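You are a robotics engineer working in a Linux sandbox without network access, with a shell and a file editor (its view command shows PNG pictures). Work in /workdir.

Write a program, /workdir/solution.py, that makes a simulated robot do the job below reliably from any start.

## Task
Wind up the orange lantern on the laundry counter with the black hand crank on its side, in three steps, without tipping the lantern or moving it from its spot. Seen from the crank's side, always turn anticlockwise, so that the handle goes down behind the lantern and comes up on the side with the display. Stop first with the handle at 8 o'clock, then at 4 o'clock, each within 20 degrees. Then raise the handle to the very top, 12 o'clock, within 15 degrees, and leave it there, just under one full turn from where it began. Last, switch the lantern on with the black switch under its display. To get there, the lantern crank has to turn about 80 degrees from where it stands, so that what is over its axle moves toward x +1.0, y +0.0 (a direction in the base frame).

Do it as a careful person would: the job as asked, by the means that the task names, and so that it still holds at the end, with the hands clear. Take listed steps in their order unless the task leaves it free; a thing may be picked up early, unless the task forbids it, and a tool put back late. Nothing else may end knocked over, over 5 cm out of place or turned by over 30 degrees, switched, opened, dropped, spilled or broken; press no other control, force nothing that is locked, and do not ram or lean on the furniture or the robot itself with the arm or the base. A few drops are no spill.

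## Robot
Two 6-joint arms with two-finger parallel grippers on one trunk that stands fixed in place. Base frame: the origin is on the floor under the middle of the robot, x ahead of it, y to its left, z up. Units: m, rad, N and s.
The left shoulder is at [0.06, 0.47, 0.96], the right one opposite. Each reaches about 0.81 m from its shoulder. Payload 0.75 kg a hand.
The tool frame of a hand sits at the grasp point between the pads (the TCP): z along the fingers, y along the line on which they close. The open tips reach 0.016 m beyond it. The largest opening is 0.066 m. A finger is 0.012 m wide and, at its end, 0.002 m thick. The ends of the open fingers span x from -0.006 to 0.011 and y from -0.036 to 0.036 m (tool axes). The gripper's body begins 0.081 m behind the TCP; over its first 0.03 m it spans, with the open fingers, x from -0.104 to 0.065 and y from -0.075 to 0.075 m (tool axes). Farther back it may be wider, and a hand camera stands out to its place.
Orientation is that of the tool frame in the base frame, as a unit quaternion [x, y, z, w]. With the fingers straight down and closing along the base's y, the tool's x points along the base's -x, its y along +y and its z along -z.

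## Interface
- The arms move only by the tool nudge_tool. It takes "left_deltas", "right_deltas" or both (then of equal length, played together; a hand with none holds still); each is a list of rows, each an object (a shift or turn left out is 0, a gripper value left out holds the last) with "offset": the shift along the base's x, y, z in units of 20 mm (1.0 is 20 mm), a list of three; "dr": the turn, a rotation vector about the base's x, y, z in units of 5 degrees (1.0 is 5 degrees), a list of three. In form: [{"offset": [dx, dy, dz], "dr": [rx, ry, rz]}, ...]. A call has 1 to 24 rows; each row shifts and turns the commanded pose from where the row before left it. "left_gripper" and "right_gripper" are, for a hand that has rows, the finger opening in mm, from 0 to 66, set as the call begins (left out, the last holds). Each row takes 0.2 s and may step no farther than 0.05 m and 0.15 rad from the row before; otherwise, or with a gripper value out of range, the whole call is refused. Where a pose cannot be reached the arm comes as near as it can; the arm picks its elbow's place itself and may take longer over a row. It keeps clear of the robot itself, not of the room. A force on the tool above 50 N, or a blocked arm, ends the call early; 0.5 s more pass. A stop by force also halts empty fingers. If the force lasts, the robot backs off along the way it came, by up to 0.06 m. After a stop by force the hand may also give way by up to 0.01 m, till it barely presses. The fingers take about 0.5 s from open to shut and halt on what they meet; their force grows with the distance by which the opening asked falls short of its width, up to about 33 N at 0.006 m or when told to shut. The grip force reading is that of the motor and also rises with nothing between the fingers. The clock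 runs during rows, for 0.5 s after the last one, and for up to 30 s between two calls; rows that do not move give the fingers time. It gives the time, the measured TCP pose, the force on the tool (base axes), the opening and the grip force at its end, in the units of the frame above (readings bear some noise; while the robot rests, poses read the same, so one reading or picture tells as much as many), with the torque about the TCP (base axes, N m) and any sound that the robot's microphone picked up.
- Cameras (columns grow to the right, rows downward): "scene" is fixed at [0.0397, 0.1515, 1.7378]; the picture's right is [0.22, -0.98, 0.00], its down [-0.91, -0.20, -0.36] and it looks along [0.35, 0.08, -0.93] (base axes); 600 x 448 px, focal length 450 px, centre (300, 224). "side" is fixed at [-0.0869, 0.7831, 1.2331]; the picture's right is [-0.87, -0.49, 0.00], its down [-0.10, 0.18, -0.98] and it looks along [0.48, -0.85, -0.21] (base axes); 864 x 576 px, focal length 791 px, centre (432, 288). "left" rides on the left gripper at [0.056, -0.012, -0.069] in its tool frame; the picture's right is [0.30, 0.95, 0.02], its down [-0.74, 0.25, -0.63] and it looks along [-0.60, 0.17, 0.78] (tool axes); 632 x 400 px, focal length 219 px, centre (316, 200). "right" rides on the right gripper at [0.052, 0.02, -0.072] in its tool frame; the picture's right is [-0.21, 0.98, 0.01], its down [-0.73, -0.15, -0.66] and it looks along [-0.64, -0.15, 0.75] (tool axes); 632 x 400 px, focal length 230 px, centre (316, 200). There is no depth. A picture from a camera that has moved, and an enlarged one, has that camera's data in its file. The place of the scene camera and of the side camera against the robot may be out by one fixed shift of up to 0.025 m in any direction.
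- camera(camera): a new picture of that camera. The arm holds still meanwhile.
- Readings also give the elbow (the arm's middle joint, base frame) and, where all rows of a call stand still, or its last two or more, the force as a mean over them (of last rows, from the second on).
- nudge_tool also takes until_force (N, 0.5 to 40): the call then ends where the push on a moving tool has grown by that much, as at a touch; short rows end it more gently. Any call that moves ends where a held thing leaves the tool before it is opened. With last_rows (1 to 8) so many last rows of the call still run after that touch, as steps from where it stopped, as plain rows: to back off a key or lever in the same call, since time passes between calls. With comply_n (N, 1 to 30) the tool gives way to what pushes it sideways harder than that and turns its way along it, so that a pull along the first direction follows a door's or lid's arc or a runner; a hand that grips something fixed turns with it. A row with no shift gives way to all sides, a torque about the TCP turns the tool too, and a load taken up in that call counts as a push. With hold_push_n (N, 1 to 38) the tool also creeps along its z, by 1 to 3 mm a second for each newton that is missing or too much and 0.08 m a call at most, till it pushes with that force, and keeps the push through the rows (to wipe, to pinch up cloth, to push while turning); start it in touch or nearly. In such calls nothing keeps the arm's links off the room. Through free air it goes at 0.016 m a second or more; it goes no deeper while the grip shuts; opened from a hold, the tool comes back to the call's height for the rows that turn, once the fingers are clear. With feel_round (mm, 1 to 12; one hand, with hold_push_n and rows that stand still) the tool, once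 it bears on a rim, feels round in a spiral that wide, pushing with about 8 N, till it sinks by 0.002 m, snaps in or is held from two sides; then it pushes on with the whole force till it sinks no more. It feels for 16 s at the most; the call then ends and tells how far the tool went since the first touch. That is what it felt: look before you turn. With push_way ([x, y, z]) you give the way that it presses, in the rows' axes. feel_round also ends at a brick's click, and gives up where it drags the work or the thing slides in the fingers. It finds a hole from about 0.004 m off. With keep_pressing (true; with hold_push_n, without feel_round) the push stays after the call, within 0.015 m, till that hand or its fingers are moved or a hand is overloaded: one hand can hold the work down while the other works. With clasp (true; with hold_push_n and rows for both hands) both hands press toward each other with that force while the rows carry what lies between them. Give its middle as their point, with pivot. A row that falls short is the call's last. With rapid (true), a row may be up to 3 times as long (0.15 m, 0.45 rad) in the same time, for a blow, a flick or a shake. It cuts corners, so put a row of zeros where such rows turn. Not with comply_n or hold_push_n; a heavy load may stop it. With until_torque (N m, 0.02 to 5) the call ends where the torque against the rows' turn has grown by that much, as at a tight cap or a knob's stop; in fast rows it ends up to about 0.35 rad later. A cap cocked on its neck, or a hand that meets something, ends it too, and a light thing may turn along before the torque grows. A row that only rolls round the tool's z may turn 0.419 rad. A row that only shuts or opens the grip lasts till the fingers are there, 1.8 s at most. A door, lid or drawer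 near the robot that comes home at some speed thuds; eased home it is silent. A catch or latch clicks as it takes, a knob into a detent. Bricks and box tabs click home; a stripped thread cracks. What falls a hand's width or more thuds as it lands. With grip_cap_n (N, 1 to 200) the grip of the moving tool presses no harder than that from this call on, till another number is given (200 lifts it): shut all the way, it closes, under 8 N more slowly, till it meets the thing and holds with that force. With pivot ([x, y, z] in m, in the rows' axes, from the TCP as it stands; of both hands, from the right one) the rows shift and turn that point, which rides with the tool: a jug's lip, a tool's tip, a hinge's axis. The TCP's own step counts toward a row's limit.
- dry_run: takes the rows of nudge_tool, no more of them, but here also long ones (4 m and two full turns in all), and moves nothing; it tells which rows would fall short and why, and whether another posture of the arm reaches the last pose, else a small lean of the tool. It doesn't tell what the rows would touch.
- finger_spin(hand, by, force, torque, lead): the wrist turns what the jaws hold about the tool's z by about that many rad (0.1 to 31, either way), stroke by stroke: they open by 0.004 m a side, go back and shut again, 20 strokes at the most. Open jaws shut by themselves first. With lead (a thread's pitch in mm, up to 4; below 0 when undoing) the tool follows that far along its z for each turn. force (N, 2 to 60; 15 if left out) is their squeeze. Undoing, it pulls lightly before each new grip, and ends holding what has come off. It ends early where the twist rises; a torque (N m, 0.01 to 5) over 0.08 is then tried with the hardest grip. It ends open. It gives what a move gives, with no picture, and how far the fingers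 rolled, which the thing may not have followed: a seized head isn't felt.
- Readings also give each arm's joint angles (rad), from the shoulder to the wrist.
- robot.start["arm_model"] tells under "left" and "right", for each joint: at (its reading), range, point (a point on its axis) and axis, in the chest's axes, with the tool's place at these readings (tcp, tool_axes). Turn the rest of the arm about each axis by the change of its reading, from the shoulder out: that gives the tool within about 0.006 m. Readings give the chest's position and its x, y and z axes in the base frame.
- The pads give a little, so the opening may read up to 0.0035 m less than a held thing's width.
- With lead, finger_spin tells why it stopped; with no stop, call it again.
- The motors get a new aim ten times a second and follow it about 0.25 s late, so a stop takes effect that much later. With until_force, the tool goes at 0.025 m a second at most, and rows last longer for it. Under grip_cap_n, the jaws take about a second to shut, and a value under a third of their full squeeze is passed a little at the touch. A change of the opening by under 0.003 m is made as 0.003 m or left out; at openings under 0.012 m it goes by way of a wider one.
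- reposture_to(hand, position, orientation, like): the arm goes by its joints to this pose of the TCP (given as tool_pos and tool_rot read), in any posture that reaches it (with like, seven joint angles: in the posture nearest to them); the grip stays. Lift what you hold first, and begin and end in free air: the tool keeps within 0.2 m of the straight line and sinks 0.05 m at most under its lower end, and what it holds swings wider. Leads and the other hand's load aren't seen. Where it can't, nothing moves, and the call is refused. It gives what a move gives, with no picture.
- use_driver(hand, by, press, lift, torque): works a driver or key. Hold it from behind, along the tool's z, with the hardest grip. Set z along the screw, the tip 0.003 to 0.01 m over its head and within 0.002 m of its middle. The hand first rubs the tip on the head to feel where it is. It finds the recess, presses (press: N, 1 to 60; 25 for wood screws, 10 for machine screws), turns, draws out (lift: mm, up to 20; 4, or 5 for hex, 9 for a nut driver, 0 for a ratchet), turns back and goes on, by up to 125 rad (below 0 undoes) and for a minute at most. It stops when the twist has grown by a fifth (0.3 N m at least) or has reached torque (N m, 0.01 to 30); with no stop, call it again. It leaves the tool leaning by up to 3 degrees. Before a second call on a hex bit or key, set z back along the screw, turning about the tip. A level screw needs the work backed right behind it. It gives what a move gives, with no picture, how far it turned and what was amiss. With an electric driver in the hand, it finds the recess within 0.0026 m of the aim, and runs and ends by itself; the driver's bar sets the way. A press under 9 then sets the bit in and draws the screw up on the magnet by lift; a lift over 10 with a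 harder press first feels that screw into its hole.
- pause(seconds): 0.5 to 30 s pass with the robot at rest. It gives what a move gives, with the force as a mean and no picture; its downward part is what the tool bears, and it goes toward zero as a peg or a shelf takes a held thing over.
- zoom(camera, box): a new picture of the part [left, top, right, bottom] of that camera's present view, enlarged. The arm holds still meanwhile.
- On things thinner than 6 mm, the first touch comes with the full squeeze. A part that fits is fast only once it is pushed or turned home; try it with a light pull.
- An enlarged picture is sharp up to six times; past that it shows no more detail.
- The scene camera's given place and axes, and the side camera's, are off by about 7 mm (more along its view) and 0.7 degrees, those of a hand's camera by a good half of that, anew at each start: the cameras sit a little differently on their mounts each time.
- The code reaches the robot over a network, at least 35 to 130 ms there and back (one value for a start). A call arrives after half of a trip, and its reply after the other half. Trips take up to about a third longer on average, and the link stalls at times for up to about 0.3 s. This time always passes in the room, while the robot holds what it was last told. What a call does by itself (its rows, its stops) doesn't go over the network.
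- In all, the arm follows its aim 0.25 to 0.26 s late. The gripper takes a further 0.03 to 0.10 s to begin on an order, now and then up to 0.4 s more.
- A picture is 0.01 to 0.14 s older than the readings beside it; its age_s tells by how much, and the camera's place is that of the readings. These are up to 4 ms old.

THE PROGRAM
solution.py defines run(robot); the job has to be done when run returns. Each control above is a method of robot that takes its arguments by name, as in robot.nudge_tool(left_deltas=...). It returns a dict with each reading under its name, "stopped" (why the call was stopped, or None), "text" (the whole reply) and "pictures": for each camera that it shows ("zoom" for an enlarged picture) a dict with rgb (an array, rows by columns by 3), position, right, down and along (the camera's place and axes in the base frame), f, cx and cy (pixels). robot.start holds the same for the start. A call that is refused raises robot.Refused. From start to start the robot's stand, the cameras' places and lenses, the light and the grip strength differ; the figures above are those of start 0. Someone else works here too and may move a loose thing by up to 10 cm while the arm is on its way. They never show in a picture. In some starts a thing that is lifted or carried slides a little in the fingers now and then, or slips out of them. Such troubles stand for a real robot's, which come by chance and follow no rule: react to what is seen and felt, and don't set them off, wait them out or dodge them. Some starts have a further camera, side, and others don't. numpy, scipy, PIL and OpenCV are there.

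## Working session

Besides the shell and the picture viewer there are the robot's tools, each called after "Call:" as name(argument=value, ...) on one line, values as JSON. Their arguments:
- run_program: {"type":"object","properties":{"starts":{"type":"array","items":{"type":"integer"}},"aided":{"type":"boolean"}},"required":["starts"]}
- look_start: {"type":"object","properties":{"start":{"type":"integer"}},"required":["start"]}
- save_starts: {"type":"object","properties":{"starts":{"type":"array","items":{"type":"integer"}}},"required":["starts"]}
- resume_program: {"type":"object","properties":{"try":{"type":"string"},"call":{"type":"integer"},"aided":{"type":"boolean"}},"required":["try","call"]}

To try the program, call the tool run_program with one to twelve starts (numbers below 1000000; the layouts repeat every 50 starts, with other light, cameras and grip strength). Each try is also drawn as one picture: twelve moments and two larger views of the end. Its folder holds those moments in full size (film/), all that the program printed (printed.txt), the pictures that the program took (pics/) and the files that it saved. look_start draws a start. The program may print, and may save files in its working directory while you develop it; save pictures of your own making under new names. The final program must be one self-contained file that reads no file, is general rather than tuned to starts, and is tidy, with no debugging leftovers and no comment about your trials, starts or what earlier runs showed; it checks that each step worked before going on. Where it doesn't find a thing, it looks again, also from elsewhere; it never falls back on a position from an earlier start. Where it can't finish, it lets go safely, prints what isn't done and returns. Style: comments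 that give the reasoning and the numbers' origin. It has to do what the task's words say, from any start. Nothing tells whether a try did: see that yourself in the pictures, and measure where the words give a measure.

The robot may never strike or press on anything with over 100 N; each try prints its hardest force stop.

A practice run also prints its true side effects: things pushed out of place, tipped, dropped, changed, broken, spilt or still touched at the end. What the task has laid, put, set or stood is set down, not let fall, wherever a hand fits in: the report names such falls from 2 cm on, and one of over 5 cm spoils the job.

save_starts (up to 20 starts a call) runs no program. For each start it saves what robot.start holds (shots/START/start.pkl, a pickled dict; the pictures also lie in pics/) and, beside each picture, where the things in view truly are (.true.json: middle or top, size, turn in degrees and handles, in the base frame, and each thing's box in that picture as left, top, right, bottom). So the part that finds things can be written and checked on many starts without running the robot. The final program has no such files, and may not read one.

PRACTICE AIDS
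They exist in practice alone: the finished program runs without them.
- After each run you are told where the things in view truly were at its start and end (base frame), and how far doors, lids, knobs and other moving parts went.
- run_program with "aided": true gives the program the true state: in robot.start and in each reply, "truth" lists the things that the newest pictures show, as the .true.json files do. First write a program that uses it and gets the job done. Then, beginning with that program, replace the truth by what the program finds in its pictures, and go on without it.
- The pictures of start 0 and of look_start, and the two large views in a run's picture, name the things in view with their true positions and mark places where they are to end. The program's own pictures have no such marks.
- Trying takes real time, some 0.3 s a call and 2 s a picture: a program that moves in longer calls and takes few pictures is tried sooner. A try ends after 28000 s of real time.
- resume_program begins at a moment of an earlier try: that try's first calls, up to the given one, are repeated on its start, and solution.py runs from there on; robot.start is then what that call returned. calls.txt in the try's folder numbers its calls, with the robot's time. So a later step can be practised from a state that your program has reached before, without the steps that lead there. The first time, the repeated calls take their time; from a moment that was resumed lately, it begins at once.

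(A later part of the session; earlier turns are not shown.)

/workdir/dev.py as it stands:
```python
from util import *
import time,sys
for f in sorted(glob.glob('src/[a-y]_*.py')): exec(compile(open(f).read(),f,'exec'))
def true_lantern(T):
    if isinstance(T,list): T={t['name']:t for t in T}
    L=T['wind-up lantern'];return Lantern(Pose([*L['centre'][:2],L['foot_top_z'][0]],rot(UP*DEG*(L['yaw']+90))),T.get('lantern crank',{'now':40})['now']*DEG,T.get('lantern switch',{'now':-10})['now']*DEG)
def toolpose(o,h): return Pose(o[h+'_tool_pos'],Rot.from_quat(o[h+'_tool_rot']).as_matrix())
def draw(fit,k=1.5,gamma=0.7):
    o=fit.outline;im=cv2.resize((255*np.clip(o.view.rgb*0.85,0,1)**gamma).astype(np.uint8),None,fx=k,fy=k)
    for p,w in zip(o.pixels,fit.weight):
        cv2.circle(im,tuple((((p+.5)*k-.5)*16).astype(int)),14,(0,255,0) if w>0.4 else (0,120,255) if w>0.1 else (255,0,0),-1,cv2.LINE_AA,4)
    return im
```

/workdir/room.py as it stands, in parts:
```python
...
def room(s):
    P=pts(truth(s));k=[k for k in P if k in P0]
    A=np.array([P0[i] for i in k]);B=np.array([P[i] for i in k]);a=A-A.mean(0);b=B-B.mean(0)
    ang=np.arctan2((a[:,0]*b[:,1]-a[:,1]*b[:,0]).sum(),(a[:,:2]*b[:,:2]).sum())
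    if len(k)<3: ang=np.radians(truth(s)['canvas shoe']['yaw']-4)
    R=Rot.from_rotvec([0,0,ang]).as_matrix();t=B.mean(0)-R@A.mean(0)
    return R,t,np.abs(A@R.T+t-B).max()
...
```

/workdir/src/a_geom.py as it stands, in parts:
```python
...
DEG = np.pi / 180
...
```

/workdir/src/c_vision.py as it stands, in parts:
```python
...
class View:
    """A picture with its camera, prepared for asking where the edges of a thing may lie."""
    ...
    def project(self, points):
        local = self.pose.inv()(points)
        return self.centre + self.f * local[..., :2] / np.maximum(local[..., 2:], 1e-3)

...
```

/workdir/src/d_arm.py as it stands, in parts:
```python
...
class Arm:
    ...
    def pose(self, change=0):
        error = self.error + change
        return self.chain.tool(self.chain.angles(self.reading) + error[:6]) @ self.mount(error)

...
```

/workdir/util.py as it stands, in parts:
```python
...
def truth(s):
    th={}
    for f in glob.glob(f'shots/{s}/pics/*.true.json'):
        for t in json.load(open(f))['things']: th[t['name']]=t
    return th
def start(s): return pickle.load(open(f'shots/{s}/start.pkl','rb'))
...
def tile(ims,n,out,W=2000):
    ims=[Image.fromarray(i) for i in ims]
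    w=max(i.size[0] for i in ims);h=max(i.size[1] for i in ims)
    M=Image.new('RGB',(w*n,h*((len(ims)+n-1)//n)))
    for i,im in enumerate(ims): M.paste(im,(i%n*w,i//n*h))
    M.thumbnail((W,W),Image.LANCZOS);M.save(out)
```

```bash
cd /workdir && cat util.py v6.py room.py show.py; ls runs; cat runs/013_start3/trace.txt; cat runs/013_start3/printed.txt
```

```text
import json,pickle,glob,numpy as np,cv2
from PIL import Image
from scipy.spatial.transform import Rotation as Rot
np.set_printoptions(precision=4,suppress=True,linewidth=200)
def truth(s):
    th={}
    for f in glob.glob(f'shots/{s}/pics/*.true.json'):
        for t in json.load(open(f))['things']: th[t['name']]=t
    return th
def start(s): return pickle.load(open(f'shots/{s}/start.pkl','rb'))
def loadpic(f):
    p=json.load(open(f[:-4]+'.json'))
    p={k:(np.array(v) if isinstance(v,list) else v) for k,v in p.items()}
    p['rgb']=np.array(Image.open(f).convert('RGB'));return p
def proj(p,X):
    d=np.array(X)-p['position'];z=d@p['along']
    return np.stack([p['cx']+p['f']*(d@p['right'])/z,p['cy']+p['f']*(d@p['down'])/z],-1)
def tile(ims,n,out,W=2000):
    ims=[Image.fromarray(i) for i in ims]
    w=max(i.size[0] for i in ims);h=max(i.size[1] for i in ims)
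    M=Image.new('RGB',(w*n,h*((len(ims)+n-1)//n)))
    for i,im in enumerate(ims): M.paste(im,(i%n*w,i//n*h))
    M.thumbnail((W,W),Image.LANCZOS);M.save(out)
from dev import *
class Fake:
    def __init__(s,n): s.start=start(n)
    def camera(s,camera): return s.start
    def zoom(s,camera,box):
        p=dict(s.start['pictures'][camera]);k=p['rgb'].shape[1]/(box[2]-box[0])
        p['rgb']=cv2.resize(p['rgb'][box[1]:box[3],box[0]:box[2]],None,fx=k,fy=k,interpolation=cv2.INTER_CUBIC);p['f']*=k;p['cx']=(p['cx']-box[0])*k;p['cy']=(p['cy']-box[1])*k
        return {'pictures':{'zoom':p}}
if __name__=='__main__':
  import dev
  m0=dev.match;last=[]
  def m(*a,**k): r=m0(*a,**k);last.append(r);return r
  dev.match=m
  for s in range(30):
    r=Fake(s);t=time.time();B=Belief(r,{h:Arm(r,h) for h in('left','right')});last.clear();f=B.survey('scene');L=true_lantern(truth(s))
    d=lambda f:'%s %.0f q%.2f s%.0f'%(((f.thing.pose.p-L.pose.p)*1000).round(),rotvec(f.thing.pose.R@L.pose.R.T)[2]/DEG,f.quality,f.score)
    print(s,d(last[0][0]),'|',d(last[1][0]),'%.0f %.1fs'%(last[1][0].thing.crank/DEG,time.time()-t),len(last))
from util import *
def pts(th):
    o={}
    for n in('tea towel','hand towel'):
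        if n in th:
            for i,c in enumerate(th[n]['own_corners']): o[n,i]=c
    if 'shoe dryer button' in th: o['b']=th['shoe dryer button']['centre']
    if 'canvas shoe' in th: o['s']=th['canvas shoe']['centre']
    return o
P0=pts(truth(0))
def room(s):
    P=pts(truth(s));k=[k for k in P if k in P0]
    A=np.array([P0[i] for i in k]);B=np.array([P[i] for i in k]);a=A-A.mean(0);b=B-B.mean(0)
    ang=np.arctan2((a[:,0]*b[:,1]-a[:,1]*b[:,0]).sum(),(a[:,:2]*b[:,:2]).sum())
    if len(k)<3: ang=np.radians(truth(s)['canvas shoe']['yaw']-4)
    R=Rot.from_rotvec([0,0,ang]).as_matrix();t=B.mean(0)-R@A.mean(0)
    return R,t,np.abs(A@R.T+t-B).max()
def tri(obs):
    A=np.zeros((3,3));b=np.zeros(3);L=[]
    for s,c,u,v in obs:
        p=start(s)['pictures'][c];R,t,_=room(s)
        d=p['along']+p['right']*(u-p['cx'])/p['f']+p['down']*(v-p['cy'])/p['f'];d=R.T@d/np.linalg.norm(d);o=R.T@(p['position']-t)
        M=np.eye(3)-np.outer(d,d);A+=M;b+=M@o;L.append((M,o))
    X=np.linalg.solve(A,b);return X,[round(float(np.linalg.norm(M@(X-o))),3) for M,o in L]
if __name__=='__main__':
    top=tri([(17,'side',686,135),(24,'side',631,90),(15,'side',178,159),(9,'side',816,69)])
    mid=tri([(17,'side',714,492),(24,'side',670,380),(10,'side',211,239),(8,'side',266,222)])
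    cor=tri([(17,'scene',302,170),(25,'scene',297,191),(0,'scene',283,255),(0,'side',360,505),(8,'side',420,412)])
    print(top,mid,cor)
    y0=np.arctan2(0.12,0.99);R0=Rot.from_rotvec([0,0,y0]).as_matrix()
    print('rack in counter frame',R0.T@(top[0]-cor[0]),R0.T@(mid[0]-cor[0]),[R0.T@(np.array(c)-cor[0]) for c in truth(0)['tea towel']['own_corners']])
    for s in range(30):
        R,t,e=room(s);c=R@cor[0]+t;Rr=R@R0;L=truth(s)['wind-up lantern'];T=R@top[0]+t
        print(s,round(e,3),'yaw %.1f'%np.degrees(np.arctan2(Rr[1,0],Rr[0,0])),'corner',c.round(3),'lantern',(Rr.T@(L['centre']-c))[:2].round(3),L['yaw'],'rack',T.round(3),'az %.0f'%np.degrees(np.arctan2(T[1]-.47,T[0]-.06)),'lant az %.0f'%np.degrees(np.arctan2(L['centre'][1]-.47,L['centre'][0]-.06)),(T-L['centre'])[:2].round(3))
from util import *
import sys
log=[e for e in pickle.load(open(glob.glob(f'runs/{sys.argv[1]}/log.pkl')[0],'rb')) if 'pic' in e];ims=[]
for i in map(int,sys.argv[2:]):
    e=log[i];im=e['pic']['rgb'];im=(255*np.clip(im/np.percentile(im.max(2),95),0,1)**.7).astype(np.uint8).copy()
    for p,w in zip(e['px'],e['w']): cv2.circle(im,tuple((p*16).astype(int)),12,(0,255,0) if w>0.4 else (0,120,255) if w>0.1 else (255,0,0),-1,cv2.LINE_AA,4)
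    cv2.putText(im,str(i),(5,25),0,0.8,(255,0,255),2);ims.append(im)
tile(ims,min(3,len(ims)),'pics/a.png',1600)
003_start10
003_start3
003_start9
004_start1
005_start1
006_start1
006_start6
007_start1
008_start1
009_start1
009_start18
010_start1
011_start1
012_start1
013_start1
013_start3
   pic 0 q0.79 n62 [ 8.  96.4  5.8] [-0.  -0.  -0.7 -0. ] crank 40.0 sup 0.00 0 || crank 40.0 sw -10.0 d[0 0] yaw +0 tilt 0
   pic 1 q0.73 n511 [ 2.8 -0.1 -4.7] [ 0.  -0.2  0.1  0.9] crank 40.9 sup 0.81 73 || crank 40.0 sw -10.0 d[0 0] yaw +0 tilt 0
  5.1 r 14  err [ 0.4  1.6 -1.7] [0.6 1.  0.6] F [10 18  7] w 0.066 || crank 40.0 sw -10.0 d[0 0] yaw +0 tilt 0
   pic 2 q0.68 n339 [ -2.7 -23.   -6.7] [-2.4 -0.8  2.1  0.1] crank 41.0 sup 0.00 0 || crank 40.0 sw -10.0 d[0 0] yaw +0 tilt 0
  9.8 l 15  err [ 2.3  3.5 -0.5] [-0.8  0.1  0.5] F [14 -9  9] w 0.066 || crank 40.0 sw -10.0 d[0 0] yaw +0 tilt 0
   pic 3 q0.74 n349 [ -4.8  -5.1 -10.5] [ 1.5  0.2 -2.4 -1. ] crank 40.0 sup 0.77 63 || crank 40.0 sw -10.0 d[0 0] yaw +0 tilt 0
 13.0 r 7  err [-1.9  2.6  5.1] [ 0.6 -0.3  0.7] F [-16 -20 -11] w 0.066 || crank 40.0 sw -10.0 d[0 0] yaw +0 tilt 0
   pic 4 q0.79 n83 [-0.7 -1.6 -0.2] [-0.1  0.1 -0.1  0. ] crank 40.0 sup 0.00 0 || crank 40.0 sw -10.0 d[0 0] yaw +0 tilt 0
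 14.9 r 3 {'right_gripper': 36.0} err [-1.8  3.9  5.8] [ 1.  -0.9  0.6] F [-5 -5  0] w 0.036 || crank 40.0 sw -10.0 d[0 0] yaw +0 tilt 0
 17.3 r 9  err [ 0.2 -0.2 -1.8] [-0.1 -0.5  0.1] F [-17 -25 -12] w 0.036 || crank 40.0 sw -10.0 d[0 0] yaw +0 tilt 0
   pic 5 q0.77 n129 [-0.4 -0.   0.1] [0.  0.1 0.1 0. ] crank 40.0 sup 0.00 0 || crank 40.0 sw -10.0 d[0 0] yaw +0 tilt 0
 18.8 r 2  err [ 0.1  0.3 -6.8] [-0.9  0.4  0.1] F [19 28 12] w 0.036 || crank 40.0 sw -10.0 d[0 0] yaw +0 tilt 0
 19.8 r 2  err [ 0.5  0.  -6.6] [-0.5  0.6 -0.1] F [10 14  0] w 0.036 || crank 40.0 sw -10.0 d[0 0] yaw +0 tilt 0
 21.0 r 3  err [0.5 0.6 7.6] [ 1.  -0.4 -0. ] F [ 2  4 -5] w 0.036 || crank 40.0 sw -10.0 d[0 0] yaw +0 tilt 0
 22.2 r 3  err [ 0.3 -0.7  2.3] [ 0.3 -0.2 -0. ] F [16 22  7] w 0.036 || crank 40.0 sw -10.0 d[0 0] yaw +0 tilt 0
 25.8 r 15 {'hold_push_n': 34, 'push_way': [0, 0, -1], 'keep_pressing': True} err [-3.4 -8.3 -8.9] [ 6.6 -3.8 -0.7] F [13 17 26] w 0.0363 || crank 40.0 sw -10.0 d[0 0] yaw +0 tilt 0
   pic 6 q0.74 n191 [-0.9  0.6 -0. ] [-0.4 -0.1 -0.1 -0. ] crank 40.0 sup 0.00 0 || crank 40.0 sw -10.0 d[0 0] yaw +0 tilt 0
 27.8 l 3 {'left_gripper': 40.0} err [5.3 5.8 5.5] [-2.5 -0.2  2.2] F [13 -9  6] w 0.04 || crank 40.0 sw -10.0 d[0 0] yaw +0 tilt 0
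 31.5 l 15  err [-3.  -0.6  2.4] [ 0.3  0.7 -0.8] F [ 3 -2  8] w 0.04 || crank 40.0 sw -10.0 d[0 0] yaw +0 tilt 0
   pic 7 q0.65 n451 [-0.8 -2.   0.6] [ 0.   0.5 -0.6 -0.4] crank 39.7 sup 0.74 96 || crank 40.0 sw -10.0 d[0 0] yaw +0 tilt 0
 33.6 l 3  err [4.8 4.7 1.4] [-0.2 -0.4  0.5] F [-13   8  -1] w 0.04 || crank 40.0 sw -10.0 d[0 0] yaw +0 tilt 0
 34.7 l 2  err [ 1.3 -0.6  1. ] [ 0.1 -0.5 -0.2] F [-11   6  -2] w 0.04 || crank 40.0 sw -10.0 d[0 0] yaw +0 tilt 0
 36.1 l 4  err [-2.4  0.4 -0.2] [-0.2  0.4  0.3] F [-14   8   0] w 0.04 || crank 40.0 sw -10.0 d[0 0] yaw +0 tilt 0
   pic 8 q0.65 n423 [-0.3 -0.2 -0. ] [ 0.   0.1 -0.2 -0.1] crank 39.6 sup 0.56 101 || crank 40.0 sw -10.0 d[0 0] yaw +0 tilt 0
 38.0 l 2  err [ 1.6 -0.8  1.2] [ 0.2 -0.4  0.1] F [-16   8  -3] w 0.04 || crank 40.0 sw -10.0 d[0 0] yaw +0 tilt 0
 39.0 l 2  err [-0.8 -0.9 -2.5] [-0.   0.2 -0. ] F [ 2 -2  5] w 0.04 || crank 40.0 sw -10.0 d[0 0] yaw +0 tilt 0
 40.0 l 2  err [-1.1 -0.2 -1.7] [ 0.1  0.4 -0.2] F [-11   4  -2] w 0.04 || crank 40.0 sw -10.0 d[0 0] yaw +0 tilt 0
 41.5 l 4 {'left_gripper': 0} err [-0.2 -0.1 -0.7] [ 0.1  0.2 -0.3] F [-9  3 -1] w 0.015 || crank 40.0 sw -10.0 d[0 0] yaw +1 tilt 0
 42.5 l 2  err [ 0.1 -0.1  7.1] [-0.1 -1.5 -0.4] F [-16   7   0] w 0.0148 || crank 40.0 sw -10.0 d[0 0] yaw +0 tilt 0
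 43.7 l 3  err [ 1.4 -0.5 14.8] [-0.6 -2.3 -0.6] F [-18   9   5] w 0.0147 || crank 40.1 sw -10.0 d[0 0] yaw +0 tilt 0
 45.0 l 3  err [ 2.3 -0.4 22. ] [-0.9 -3.5 -0.4] F [-19  11  10] w 0.0146 || crank 41.4 sw -10.0 d[0 0] yaw +0 tilt 0
 46.2 l 3  err [ 3.1 -1.2 21.8] [-1.2 -3.2 -0.4] F [-21  13  10] w 0.0146 || crank 49.4 sw -10.0 d[ 0 -1] yaw +0 tilt 0
 47.4 l 3  err [ 3.4 -1.4 21.4] [-1.6 -2.8 -0.3] F [-20  11  10] w 0.0146 || crank 57.6 sw -10.0 d[ 1 -1] yaw -1 tilt 0
 48.6 l 3  err [ 3.3 -1.4 21. ] [-1.7 -2.5  0.1] F [-20  12  11] w 0.0146 || crank 65.8 sw -10.0 d[ 1 -1] yaw -1 tilt 0
 49.8 l 3  err [ 3.5 -2.3 20.6] [-2.  -2.5  0. ] F [-22  13  11] w 0.0146 || crank 73.7 sw -10.0 d[ 1 -1] yaw -1 tilt 0
 51.2 l 4  err [ 3.7 -2.3 15.6] [-1.9 -1.8  0.7] F [-20   9  10] w 0.0146 || crank 86.2 sw -10.0 d[ 1 -1] yaw -1 tilt 0
 52.6 l 4  err [ 2.7 -2.2 13.5] [-1.6 -1.6  1.1] F [-27  14   8] w 0.0144 || crank 94.1 sw -10.0 d[ 1 -2] yaw -1 tilt 0
 53.6 l 2  err [ 2.5 -2.1 18.1] [-1.7 -1.3  1.1] F [-15  10  13] w 0.0144 || crank 94.2 sw -10.0 d[ 1 -2] yaw -2 tilt 0
 54.7 l 2  err [ 2.8 -2.3 22.7] [-1.8 -1.4  1.1] F [-1  7 18] w 0.0144 || crank 94.2 sw -10.0 d[ 1 -2] yaw -2 tilt 0
 55.9 l 3  err [ 4.  -3.2 27.1] [-2.6 -1.3  1.3] F [ 5  3 24] w 0.0144 || crank 94.5 sw -10.0 d[ 1 -2] yaw -2 tilt 0
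 56.9 l 2  err [ 3.9 -3.  26.1] [-2.8 -0.7  1.7] F [16 -2 24] w 0.014 || crank 100.6 sw -10.0 d[ 1 -2] yaw -2 tilt 0
 57.8 l 2  err [ 4.7 -3.  27.3] [-3.  -0.9  1.7] F [19 -2 26] w 0.0139 || crank 104.3 sw -10.0 d[ 1 -2] yaw -2 tilt 0
   pic 9 q0.67 n242 [ 1.9 -0.   0.9] [-0.3 -0.1 -1.5 -0.2] crank 104.1 sup 0.38 57 || crank 104.3 sw -10.0 d[ 1 -2] yaw -2 tilt 0
th 40 ph 27 dz 8: tool 40.9 r44.4 a77.9 F [-16.5   6.9  -0. ] T [-13. -64.  31.] Rt [15. 18. 33.] 0.0148 crank 40.0  d[0 0] yaw +0 tilt 0
th 40 ph 24 dz 16: tool 42.4 r44.9 a77.5 F [-18.2   9.2   5.1] T [  3. -72.  12.] Rt [14. 19. 33.] 0.0147 crank 40.1  d[0 0] yaw +0 tilt 0
th 40 ph 21 dz 24: tool 43.9 r45.0 a77.7 F [-18.8  11.2   9.9] T [  8. -56.  -3.] Rt [15. 19. 32.] 0.0146 crank 41.4  d[0 0] yaw +0 tilt 0
th 48 ph 13 dz 24: tool 52.7 r45.9 a76.8 F [-21.3  13.2  10. ] T [-13. -44. -11.] Rt [14. 18. 33.] 0.0146 crank 49.4  d[ 0 -1] yaw +0 tilt 0
th 56 ph 5 dz 24: tool 61.1 r46.4 a76.7 F [-19.7  10.7   9.7] T [ -8. -49.   2.] Rt [14. 18. 33.] 0.0146 crank 57.6  d[ 1 -1] yaw -1 tilt 0
th 64 ph -3 dz 24: tool 69.2 r46.7 a76.6 F [-20.4  11.6  10.9] T [ -9. -49.   9.] Rt [14. 17. 32.] 0.0146 crank 65.8  d[ 1 -1] yaw -1 tilt 0
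th 72 ph -11 dz 24: tool 77.3 r47.4 a75.7 F [-22.5  12.8  10.9] T [-32. -40.   3.] Rt [14. 18. 32.] 0.0146 crank 73.7  d[ 1 -1] yaw -1 tilt 0
th 78 ph -23 dz 24: tool 88.9 r47.7 a75.8 F [-19.6   9.3   9.9] T [ -9. -56.  23.] Rt [13. 17. 33.] 0.0146 crank 86.2  d[ 1 -1] yaw -1 tilt 0
th 84 ph -35 dz 24: tool 97.1 r47.7 a75.9 F [-26.8  13.9   8.3] T [-10. -56.  20.] Rt [15. 18. 33.] 0.0144 crank 94.1  d[ 1 -2] yaw -1 tilt 0
th 90 ph -35 dz 24: tool 97.3 r47.8 a75.9 F [-14.8   9.7  12.8] T [ -3. -16. -11.] Rt [15. 18. 33.] 0.0144 crank 94.2  d[ 1 -2] yaw -2 tilt 0
th 96 ph -35 dz 24: tool 97.4 r47.9 a75.7 F [-1.   6.7 18.2] T [  7.  30. -57.] Rt [14. 18. 33.] 0.0144 crank 94.2  d[ 1 -2] yaw -2 tilt 0
th 102 ph -35 dz 24: tool 97.6 r48.4 a74.9 F [ 4.7  3.  23.7] T [  3.  29. -20.] Rt [14. 18. 33.] 0.0144 crank 94.5  d[ 1 -2] yaw -2 tilt 0
th 108 ph -35 dz 24: tool 104.4 r48.1 a75.1 F [16.  -1.4 24.3] T [  1.  45. -37.] Rt [14. 17. 32.] 0.014 crank 100.6  d[ 1 -2] yaw -2 tilt 0
th 114 ph -35 dz 24: tool 108.4 r48.2 a75.1 F [19.1 -1.8 25.7] T [  6.  43. -42.] Rt [14. 17. 32.] 0.0139 crank 104.3  d[ 1 -2] yaw -2 tilt 0
{'tilt': 0, 'back': 0, 'top': 104.3, 'shift': 2, 'yaw': 2.0, 't': 57.8} || crank 104.3 sw -10.0 d[ 1 -2] yaw -2 tilt 0
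```

View /workdir/runs/013_start3/film.png

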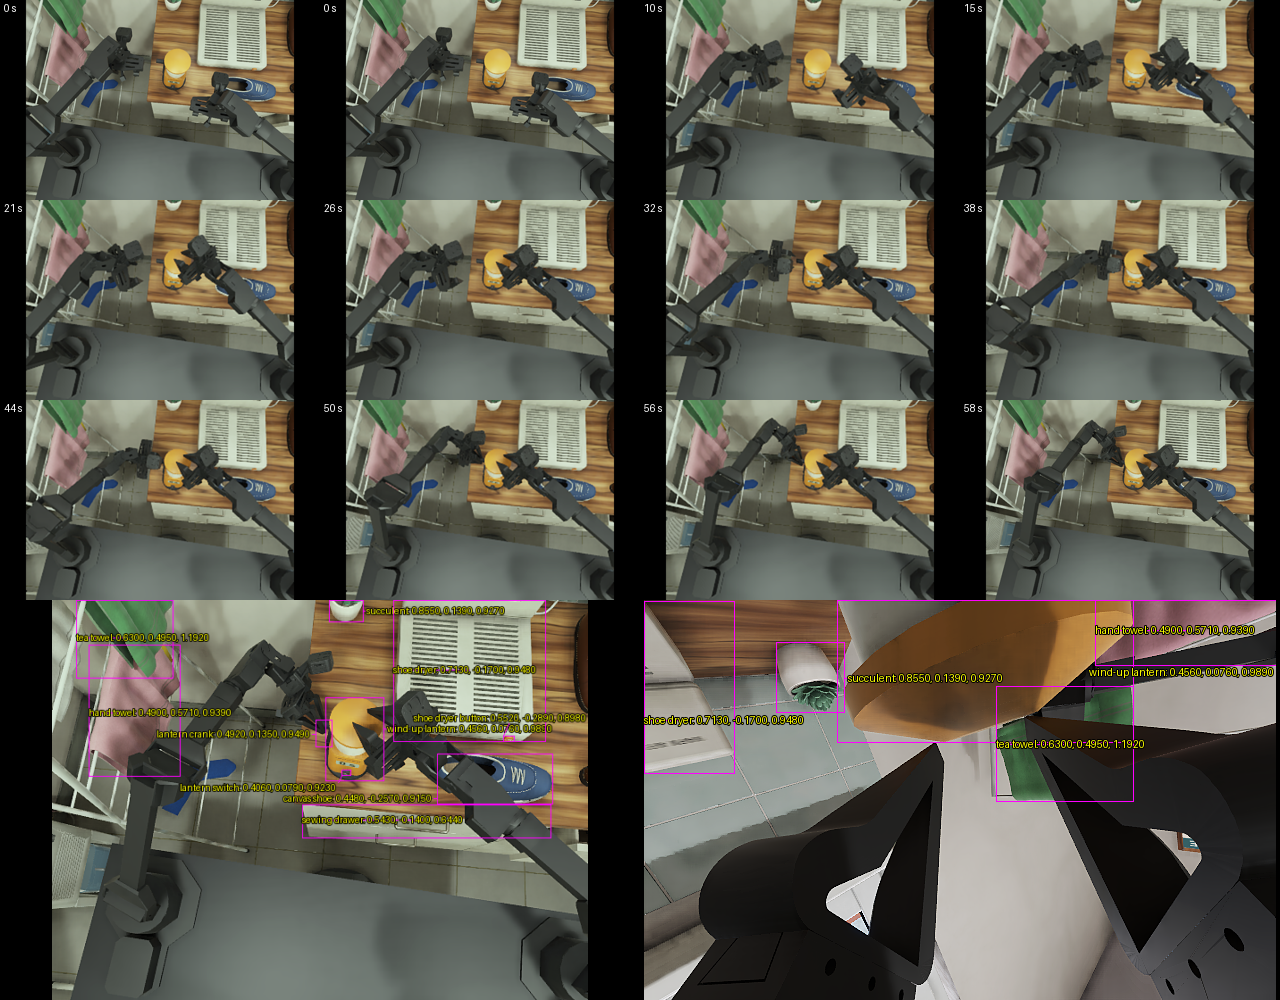

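View /workdir/start0/pics/000_scene.png

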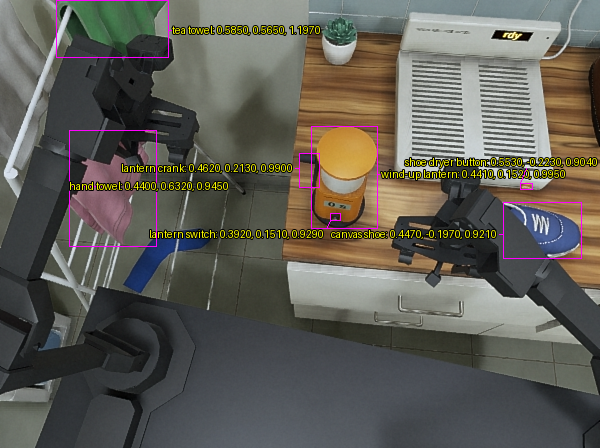

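View /workdir/start0/pics/000_side.png

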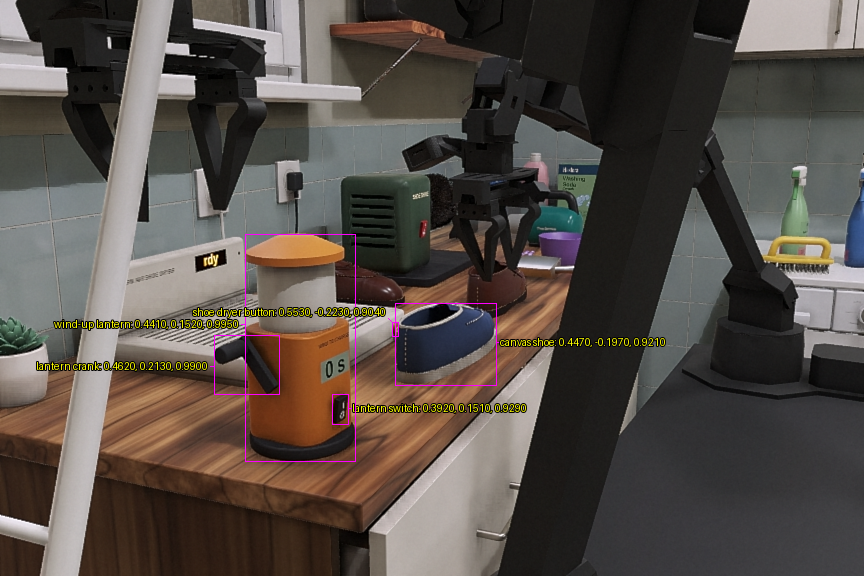

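```bash
cd /workdir && python room.py; python - <<'E'
from dev import *
for s in range(30):
    st=start(s);print(s,np.round(st['left_tool_pos'],3),np.round(st['left_elbow'],3),np.round(st['right_tool_pos'],3),np.round(truth(s)['wind-up lantern']['centre'],3),'side' in st['pictures'])
E
```

```text
(array([0.2081, 0.5328, 1.2977]), [0.002, 0.004, 0.003, 0.004]) (array([0.2194, 0.6298, 1.0696]), [0.015, 0.009, 0.012, 0.03]) (array([0.3027, 0.2414, 0.8927]), [0.031, 0.011, 0.019, 0.01, 0.01])
rack in counter frame [-0.0588  0.3006  0.4051] [-0.036   0.3956  0.1769] [array([0.1748, 0.2846, 0.2023]), array([0.448 , 0.2696, 0.2113]), array([0.4577, 0.2997, 0.2033]), array([0.1862, 0.3034, 0.2133])]
0 0.0 yaw 6.9 corner [0.303 0.241 0.893] lantern [ 0.127 -0.105] -89.0 rack [0.208 0.533 1.298] az 23 lant az -40 [-0.233  0.381]
1 0.001 yaw -4.7 corner [0.358 0.161 0.883] lantern [ 0.131 -0.104] -94.0 rack [0.323 0.466 1.288] az -1 lant az -45 [-0.157  0.419]
2 0.0 yaw 5.9 corner [0.333 0.202 0.884] lantern [ 0.104 -0.11 ] -37.0 rack [0.243 0.495 1.289] az 8 lant az -43 [-0.204  0.391]
3 0.001 yaw 3.5 corner [0.33  0.189 0.887] lantern [ 0.118 -0.119] -91.0 rack [0.252 0.486 1.292] az 5 lant az -45 [-0.203  0.408]
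4 0.0 yaw -2.1 corner [0.344 0.186 0.882] lantern [ 0.119 -0.119] -41.0 rack [0.296 0.488 1.287] az 4 lant az -46 [-0.163  0.426]
5 0.001 yaw -3.8 corner [0.273 0.172 0.896] lantern [ 0.131 -0.117] -96.0 rack [0.234 0.476 1.301] az 2 lant az -52 [-0.162  0.43 ]
6 0.0 yaw 5.9 corner [0.334 0.183 0.886] lantern [ 0.119 -0.116] -126.0 rack [0.245 0.476 1.291] az 2 lant az -44 [-0.219  0.396]
7 0.001 yaw 2.3 corner [0.352 0.164 0.899] lantern [ 0.127 -0.097] -36.0 rack [0.282 0.462 1.304] az -2 lant az -43 [-0.201  0.39 ]
8 0.0 yaw -0.1 corner [0.264 0.126 0.89 ] lantern [ 0.13  -0.086] -45.0 rack [0.206 0.426 1.295] az -17 lant az -52 [-0.188  0.386]
9 0.001 yaw 0.5 corner [0.376 0.101 0.885] lantern [ 0.127 -0.112] -89.0 rack [0.315 0.401 1.29 ] az -15 lant az -47 [-0.189  0.411]
10 0.001 yaw -6.0 corner [0.345 0.111 0.892] lantern [ 0.11  -0.111] -51.0 rack [0.318 0.416 1.297] az -12 lant az -51 [-0.125  0.427]
11 0.001 yaw 1.1 corner [0.286 0.208 0.892] lantern [ 0.122 -0.12 ] -93.0 rack [0.221 0.508 1.297] az 13 lant az -47 [-0.189  0.418]
12 0.028 yaw 1.8 corner [0.316 0.191 0.885] lantern [ 0.118 -0.096] -139.0 rack [0.248 0.489 1.29 ] az 6 lant az -45 [-0.189  0.39 ]
13 0.001 yaw -4.9 corner [0.369 0.015 0.889] lantern [ 0.125 -0.1  ] -141.0 rack [0.336 0.32  1.294] az -29 lant az -53 [-0.149  0.415]
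14 0.001 yaw -1.3 corner [0.305 0.205 0.883] lantern [ 0.128 -0.11 ] -87.0 rack [0.253 0.507 1.288] az 11 lant az -46 [-0.177  0.415]
15 0.001 yaw -0.8 corner [0.27  0.222 0.891] lantern [ 0.122 -0.105] -95.0 rack [0.215 0.523 1.296] az 19 lant az -47 [-0.176  0.408]
16 0.001 yaw 2.7 corner [0.296 0.191 0.893] lantern [ 0.116 -0.104] -86.0 rack [0.223 0.488 1.298] az 6 lant az -47 [-0.193  0.396]
17 0.001 yaw 4.0 corner [0.27  0.214 0.889] lantern [ 0.118 -0.105] -137.0 rack [0.19  0.51  1.294] az 17 lant az -46 [-0.205  0.393]
18 0.001 yaw 2.7 corner [0.313 0.167 0.894] lantern [ 0.132 -0.115] -40.0 rack [0.24  0.464 1.299] az -2 lant az -47 [-0.21   0.406]
19 0.001 yaw -4.4 corner [0.327 0.149 0.897] lantern [ 0.124 -0.113] -97.0 rack [0.291 0.453 1.302] az -4 lant az -49 [-0.151  0.427]
20 0.001 yaw -5.5 corner [0.331 0.196 0.883] lantern [ 0.114 -0.106] -147.0 rack [0.302 0.501 1.288] az 7 lant az -46 [-0.133  0.422]
21 0.001 yaw -3.2 corner [0.352 0.175 0.88 ] lantern [ 0.134 -0.112] -93.0 rack [0.31  0.478 1.285] az 2 lant az -45 [-0.169  0.422]
22 0.0 yaw -4.1 corner [0.368 0.13  0.897] lantern [ 0.122 -0.114] -46.0 rack [0.331 0.434 1.302] az -8 lant az -48 [-0.151  0.426]
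23 0.001 yaw 4.3 corner [0.321 0.243 0.882] lantern [ 0.112 -0.103] -83.0 rack [0.24  0.539 1.287] az 21 lant az -40 [-0.2   0.39]
24 0.001 yaw 6.6 corner [0.284 0.264 0.883] lantern [ 0.119 -0.123] -91.0 rack [0.191 0.555 1.288] az 33 lant az -41 [-0.226  0.4  ]
25 0.001 yaw 4.9 corner [0.333 0.2   0.895] lantern [ 0.129 -0.101] -35.0 rack [0.248 0.495 1.3  ] az 7 lant az -41 [-0.222  0.385]
26 0.001 yaw 4.5 corner [0.319 0.178 0.881] lantern [ 0.115 -0.108] -138.0 rack [0.237 0.474 1.286] az 1 lant az -46 [-0.205  0.394]
27 0.001 yaw -5.8 corner [0.316 0.152 0.898] lantern [ 0.12  -0.117] -142.0 rack [0.288 0.457 1.303] az -3 lant az -51 [-0.136  0.433]
28 0.001 yaw 4.3 corner [0.331 0.188 0.893] lantern [ 0.112 -0.121] -125.0 rack [0.249 0.483 1.298] az 4 lant az -45 [-0.203  0.407]
29 0.001 yaw 3.0 corner [0.335 0.168 0.893] lantern [ 0.113 -0.121] -92.0 rack [0.261 0.465 1.298] az -1 lant az -47 [-0.193  0.412]
0 [0.322 0.416 1.179] [0.052 0.472 1.266] [ 0.29  -0.017  1.069] [0.441 0.152 0.995] True
1 [0.362 0.27  1.062] [0.113 0.434 1.259] [ 0.286 -0.046  1.06 ] [0.48  0.047 0.985] True
2 [0.293 0.199 1.143] [0.106 0.416 1.257] [ 0.29  -0.022  1.061] [0.447 0.104 0.986] True
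3 [0.391 0.265 1.065] [0.138 0.422 1.252] [ 0.284 -0.059  1.064] [0.455 0.078 0.989] True
4 [0.279 0.219 1.143] [0.091 0.435 1.262] [ 0.286 -0.051  1.059] [0.459 0.062 0.984] True
5 [0.306 0.178 1.074] [0.115 0.405 1.254] [ 0.279 -0.08   1.073] [0.396 0.046 0.998] True
6 [0.295 0.197 1.134] [0.107 0.415 1.257] [ 0.281 -0.07   1.063] [0.464 0.08  0.988] True
7 [0.351 0.228 1.078] [0.123 0.418 1.255] [ 0.282 -0.069  1.076] [0.483 0.072 1.001] True
8 [0.262 0.127 1.098] [0.113 0.38  1.247] [ 0.282 -0.069  1.067] [0.394 0.04  0.992] True
9 [0.306 0.178 1.064] [0.114 0.406 1.254] [ 0.272 -0.101  1.064] [ 0.504 -0.01   0.987] True
10 [0.313 0.166 1.109] [0.127 0.39  1.248] [ 0.265 -0.118  1.07 ] [ 0.443 -0.011  0.994] True
11 [0.28  0.218 1.129] [0.089 0.437 1.263] [ 0.289 -0.029  1.068] [0.41  0.09  0.994] True
12 [0.365 0.281 1.064] [0.112 0.438 1.26 ] [ 0.289 -0.031  1.062] [0.437 0.099 0.987] True
13 [0.275 0.092 1.067] [0.129 0.349 1.232] [ 0.294 -0.199  1.105] [ 0.485 -0.095  0.991] True
14 [0.268 0.231 1.158] [0.082 0.445 1.264] [ 0.285 -0.05   1.06 ] [0.43  0.092 0.985] True
15 [0.38  0.457 1.107] [0.084 0.469 1.265] [ 0.395 -0.471  1.035] [0.391 0.115 0.993] True
16 [0.269 0.231 1.154] [0.082 0.445 1.264] [ 0.289 -0.028  1.07 ] [0.416 0.092 0.995] True
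17 [0.303 0.289 1.144] [0.072 0.461 1.265] [ 0.395 -0.469  1.036] [0.395 0.117 0.991] True
18 [0.289 0.205 1.112] [0.097 0.427 1.261] [ 0.284 -0.056  1.072] [0.45  0.058 0.996] True
19 [0.311 0.17  1.076] [0.121 0.397 1.251] [ 0.283 -0.066  1.075] [0.442 0.026 0.999] True
20 [0.337 0.248 1.062] [0.105 0.434 1.26 ] [ 0.288 -0.033  1.059] [0.435 0.079 0.985] True
21 [0.344 0.239 1.08 ] [0.113 0.427 1.258] [ 0.284 -0.061  1.058] [0.479 0.056 0.982] True
22 [0.26  0.129 1.074] [0.11  0.384 1.249] [ 0.267 -0.113  1.074] [0.482 0.008 0.999] True
23 [0.292 0.334 1.082] [0.035 0.485 1.264] [ 0.395 -0.471  1.036] [0.44  0.149 0.984] True
24 [0.268 0.373 1.139] [0.007 0.495 1.26 ] [ 0.29  -0.001  1.06 ] [0.417 0.155 0.985] True
25 [0.277 0.221 1.162] [0.093 0.433 1.262] [ 0.289 -0.031  1.071] [0.47  0.11  0.997] True
26 [0.362 0.303 1.06 ] [0.101 0.447 1.262] [ 0.286 -0.045  1.059] [0.442 0.08  0.983] True
27 [0.348 0.233 1.077] [0.119 0.422 1.256] [ 0.283 -0.063  1.076] [0.424 0.024 1.   ] True
28 [0.395 0.276 1.071] [0.138 0.425 1.252] [ 0.286 -0.045  1.07 ] [0.452 0.076 0.995] True
29 [0.355 0.22  1.071] [0.129 0.412 1.252] [ 0.286 -0.048  1.069] [0.454 0.053 0.995] True
```

```bash
cd /workdir && cat > v8.py <<'E'
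from dev import *
from room import room
def room_heading(view, spot):
    steps = np.arange(-0.3, 0.3, 0.002)
    pixels = view.project(spot + np.dstack([*np.meshgrid(steps+0.1, steps-0.1), np.zeros((len(steps),) * 2)]))
    plan = cv2.remap(view.rgb, pixels.astype(np.float32), None, cv2.INTER_CUBIC, borderMode=cv2.BORDER_CONSTANT,borderValue=[np.nan]*3)
    gy, gx = np.gradient(cv2.GaussianBlur(plan.mean(2), (0, 0), 1.5))
    ok=np.isfinite(gx+gy)
    angles, weights = np.arctan2(gy, gx)[ok], np.minimum(np.hypot(gx, gy), 0.02)[ok]
    return max(np.arange(-20, 21) * DEG, key=lambda heading: weights @ np.exp(20 * np.cos(4 * (angles - heading)))),plan
ims=[]
for s in range(30):
    R,t,_=room(s);y=np.degrees(np.arctan2(R[1,0],R[0,0]))+6.9
    h,im=room_heading(View(start(s)['pictures']['scene']),true_lantern(truth(s)).pose.p);ims.append((np.nan_to_num(np.clip(im,0,1))*255).astype(np.uint8))
    print(s,'%.1f %.0f  %.1f'%(y,h/DEG,h/DEG-y))
tile(ims[:12],6,'pics/a.png')
E
python v8.py; python - <<'E'
import pickle
L=pickle.load(open('/workdir/runs/013_start3/log.pkl','rb'))
print([e for e in L if 'o' in e][-1]['o']['text'])
E
```

```text
0 6.9 8  1.1
1 -4.7 -6  -1.3
2 5.9 5  -0.9
3 3.5 4  0.5
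4 -2.1 -2  0.1
5 -3.8 -4  -0.2
6 5.9 6  0.1
7 2.3 2  -0.3
8 -0.1 -4  -3.9
9 0.5 0  -0.5
10 -6.0 -7  -1.0
11 1.1 0  -1.1
12 1.8 1  -0.8
13 -4.9 -5  -0.1
14 -1.4 -2  -0.6
15 -0.8 -1  -0.2
16 2.7 3  0.3
17 4.0 4  -0.0
18 2.7 3  0.3
19 -4.4 -5  -0.6
20 -5.5 -7  -1.5
21 -3.2 -4  -0.8
22 -4.1 -4  0.1
23 4.3 5  0.7
24 6.6 7  0.4
25 4.9 5  0.1
26 4.5 4  -0.5
27 -5.8 -6  -0.2
28 4.3 5  0.7
29 3.0 3  0.0
time_s: 57.8
left_tool_pos: [0.4989, 0.1475, 0.9397]
left_tool_rot: [0.568, 0.693, -0.441, 0.043]
left_contact_force: [19.0, -1.9, 25.8]
left_ft_torque: [0.06, 0.43, -0.42]
left_opening: 0.0139
left_finger_force: 25.9
left_joint angles: [0.347, 0.852, 0.0, 0.892, 0.885, 1.655, -1.07]
left_elbow: [0.309, 0.3802, 1.1131]
right_tool_pos: [0.4505, 0.0621, 1.1118]
right_tool_rot: [-0.39, 0.756, 0.23, 0.474]
right_contact_force: [14.1, 17.0, 32.3]
right_still pressing with: 34
right_ft_torque: [0.15, 0.38, -0.05]
right_opening: 0.0364
right_finger_force: 1.0
right_joint angles: [0.941, 0.438, 0.0, 1.15, -0.026, 0.445, 0.005]
right_elbow: [0.1668, -0.3229, 1.2062]
left joints allow a turn about the tool's z of: [1.92, -4.014]
chest position: [-0.0008, 0.0, 0.9599]
chest axes: [[1.0, 0.0, 0.0008], [0.0, 1.0, 0.0001], [-0.0008, -0.0001, 1.0]]
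```

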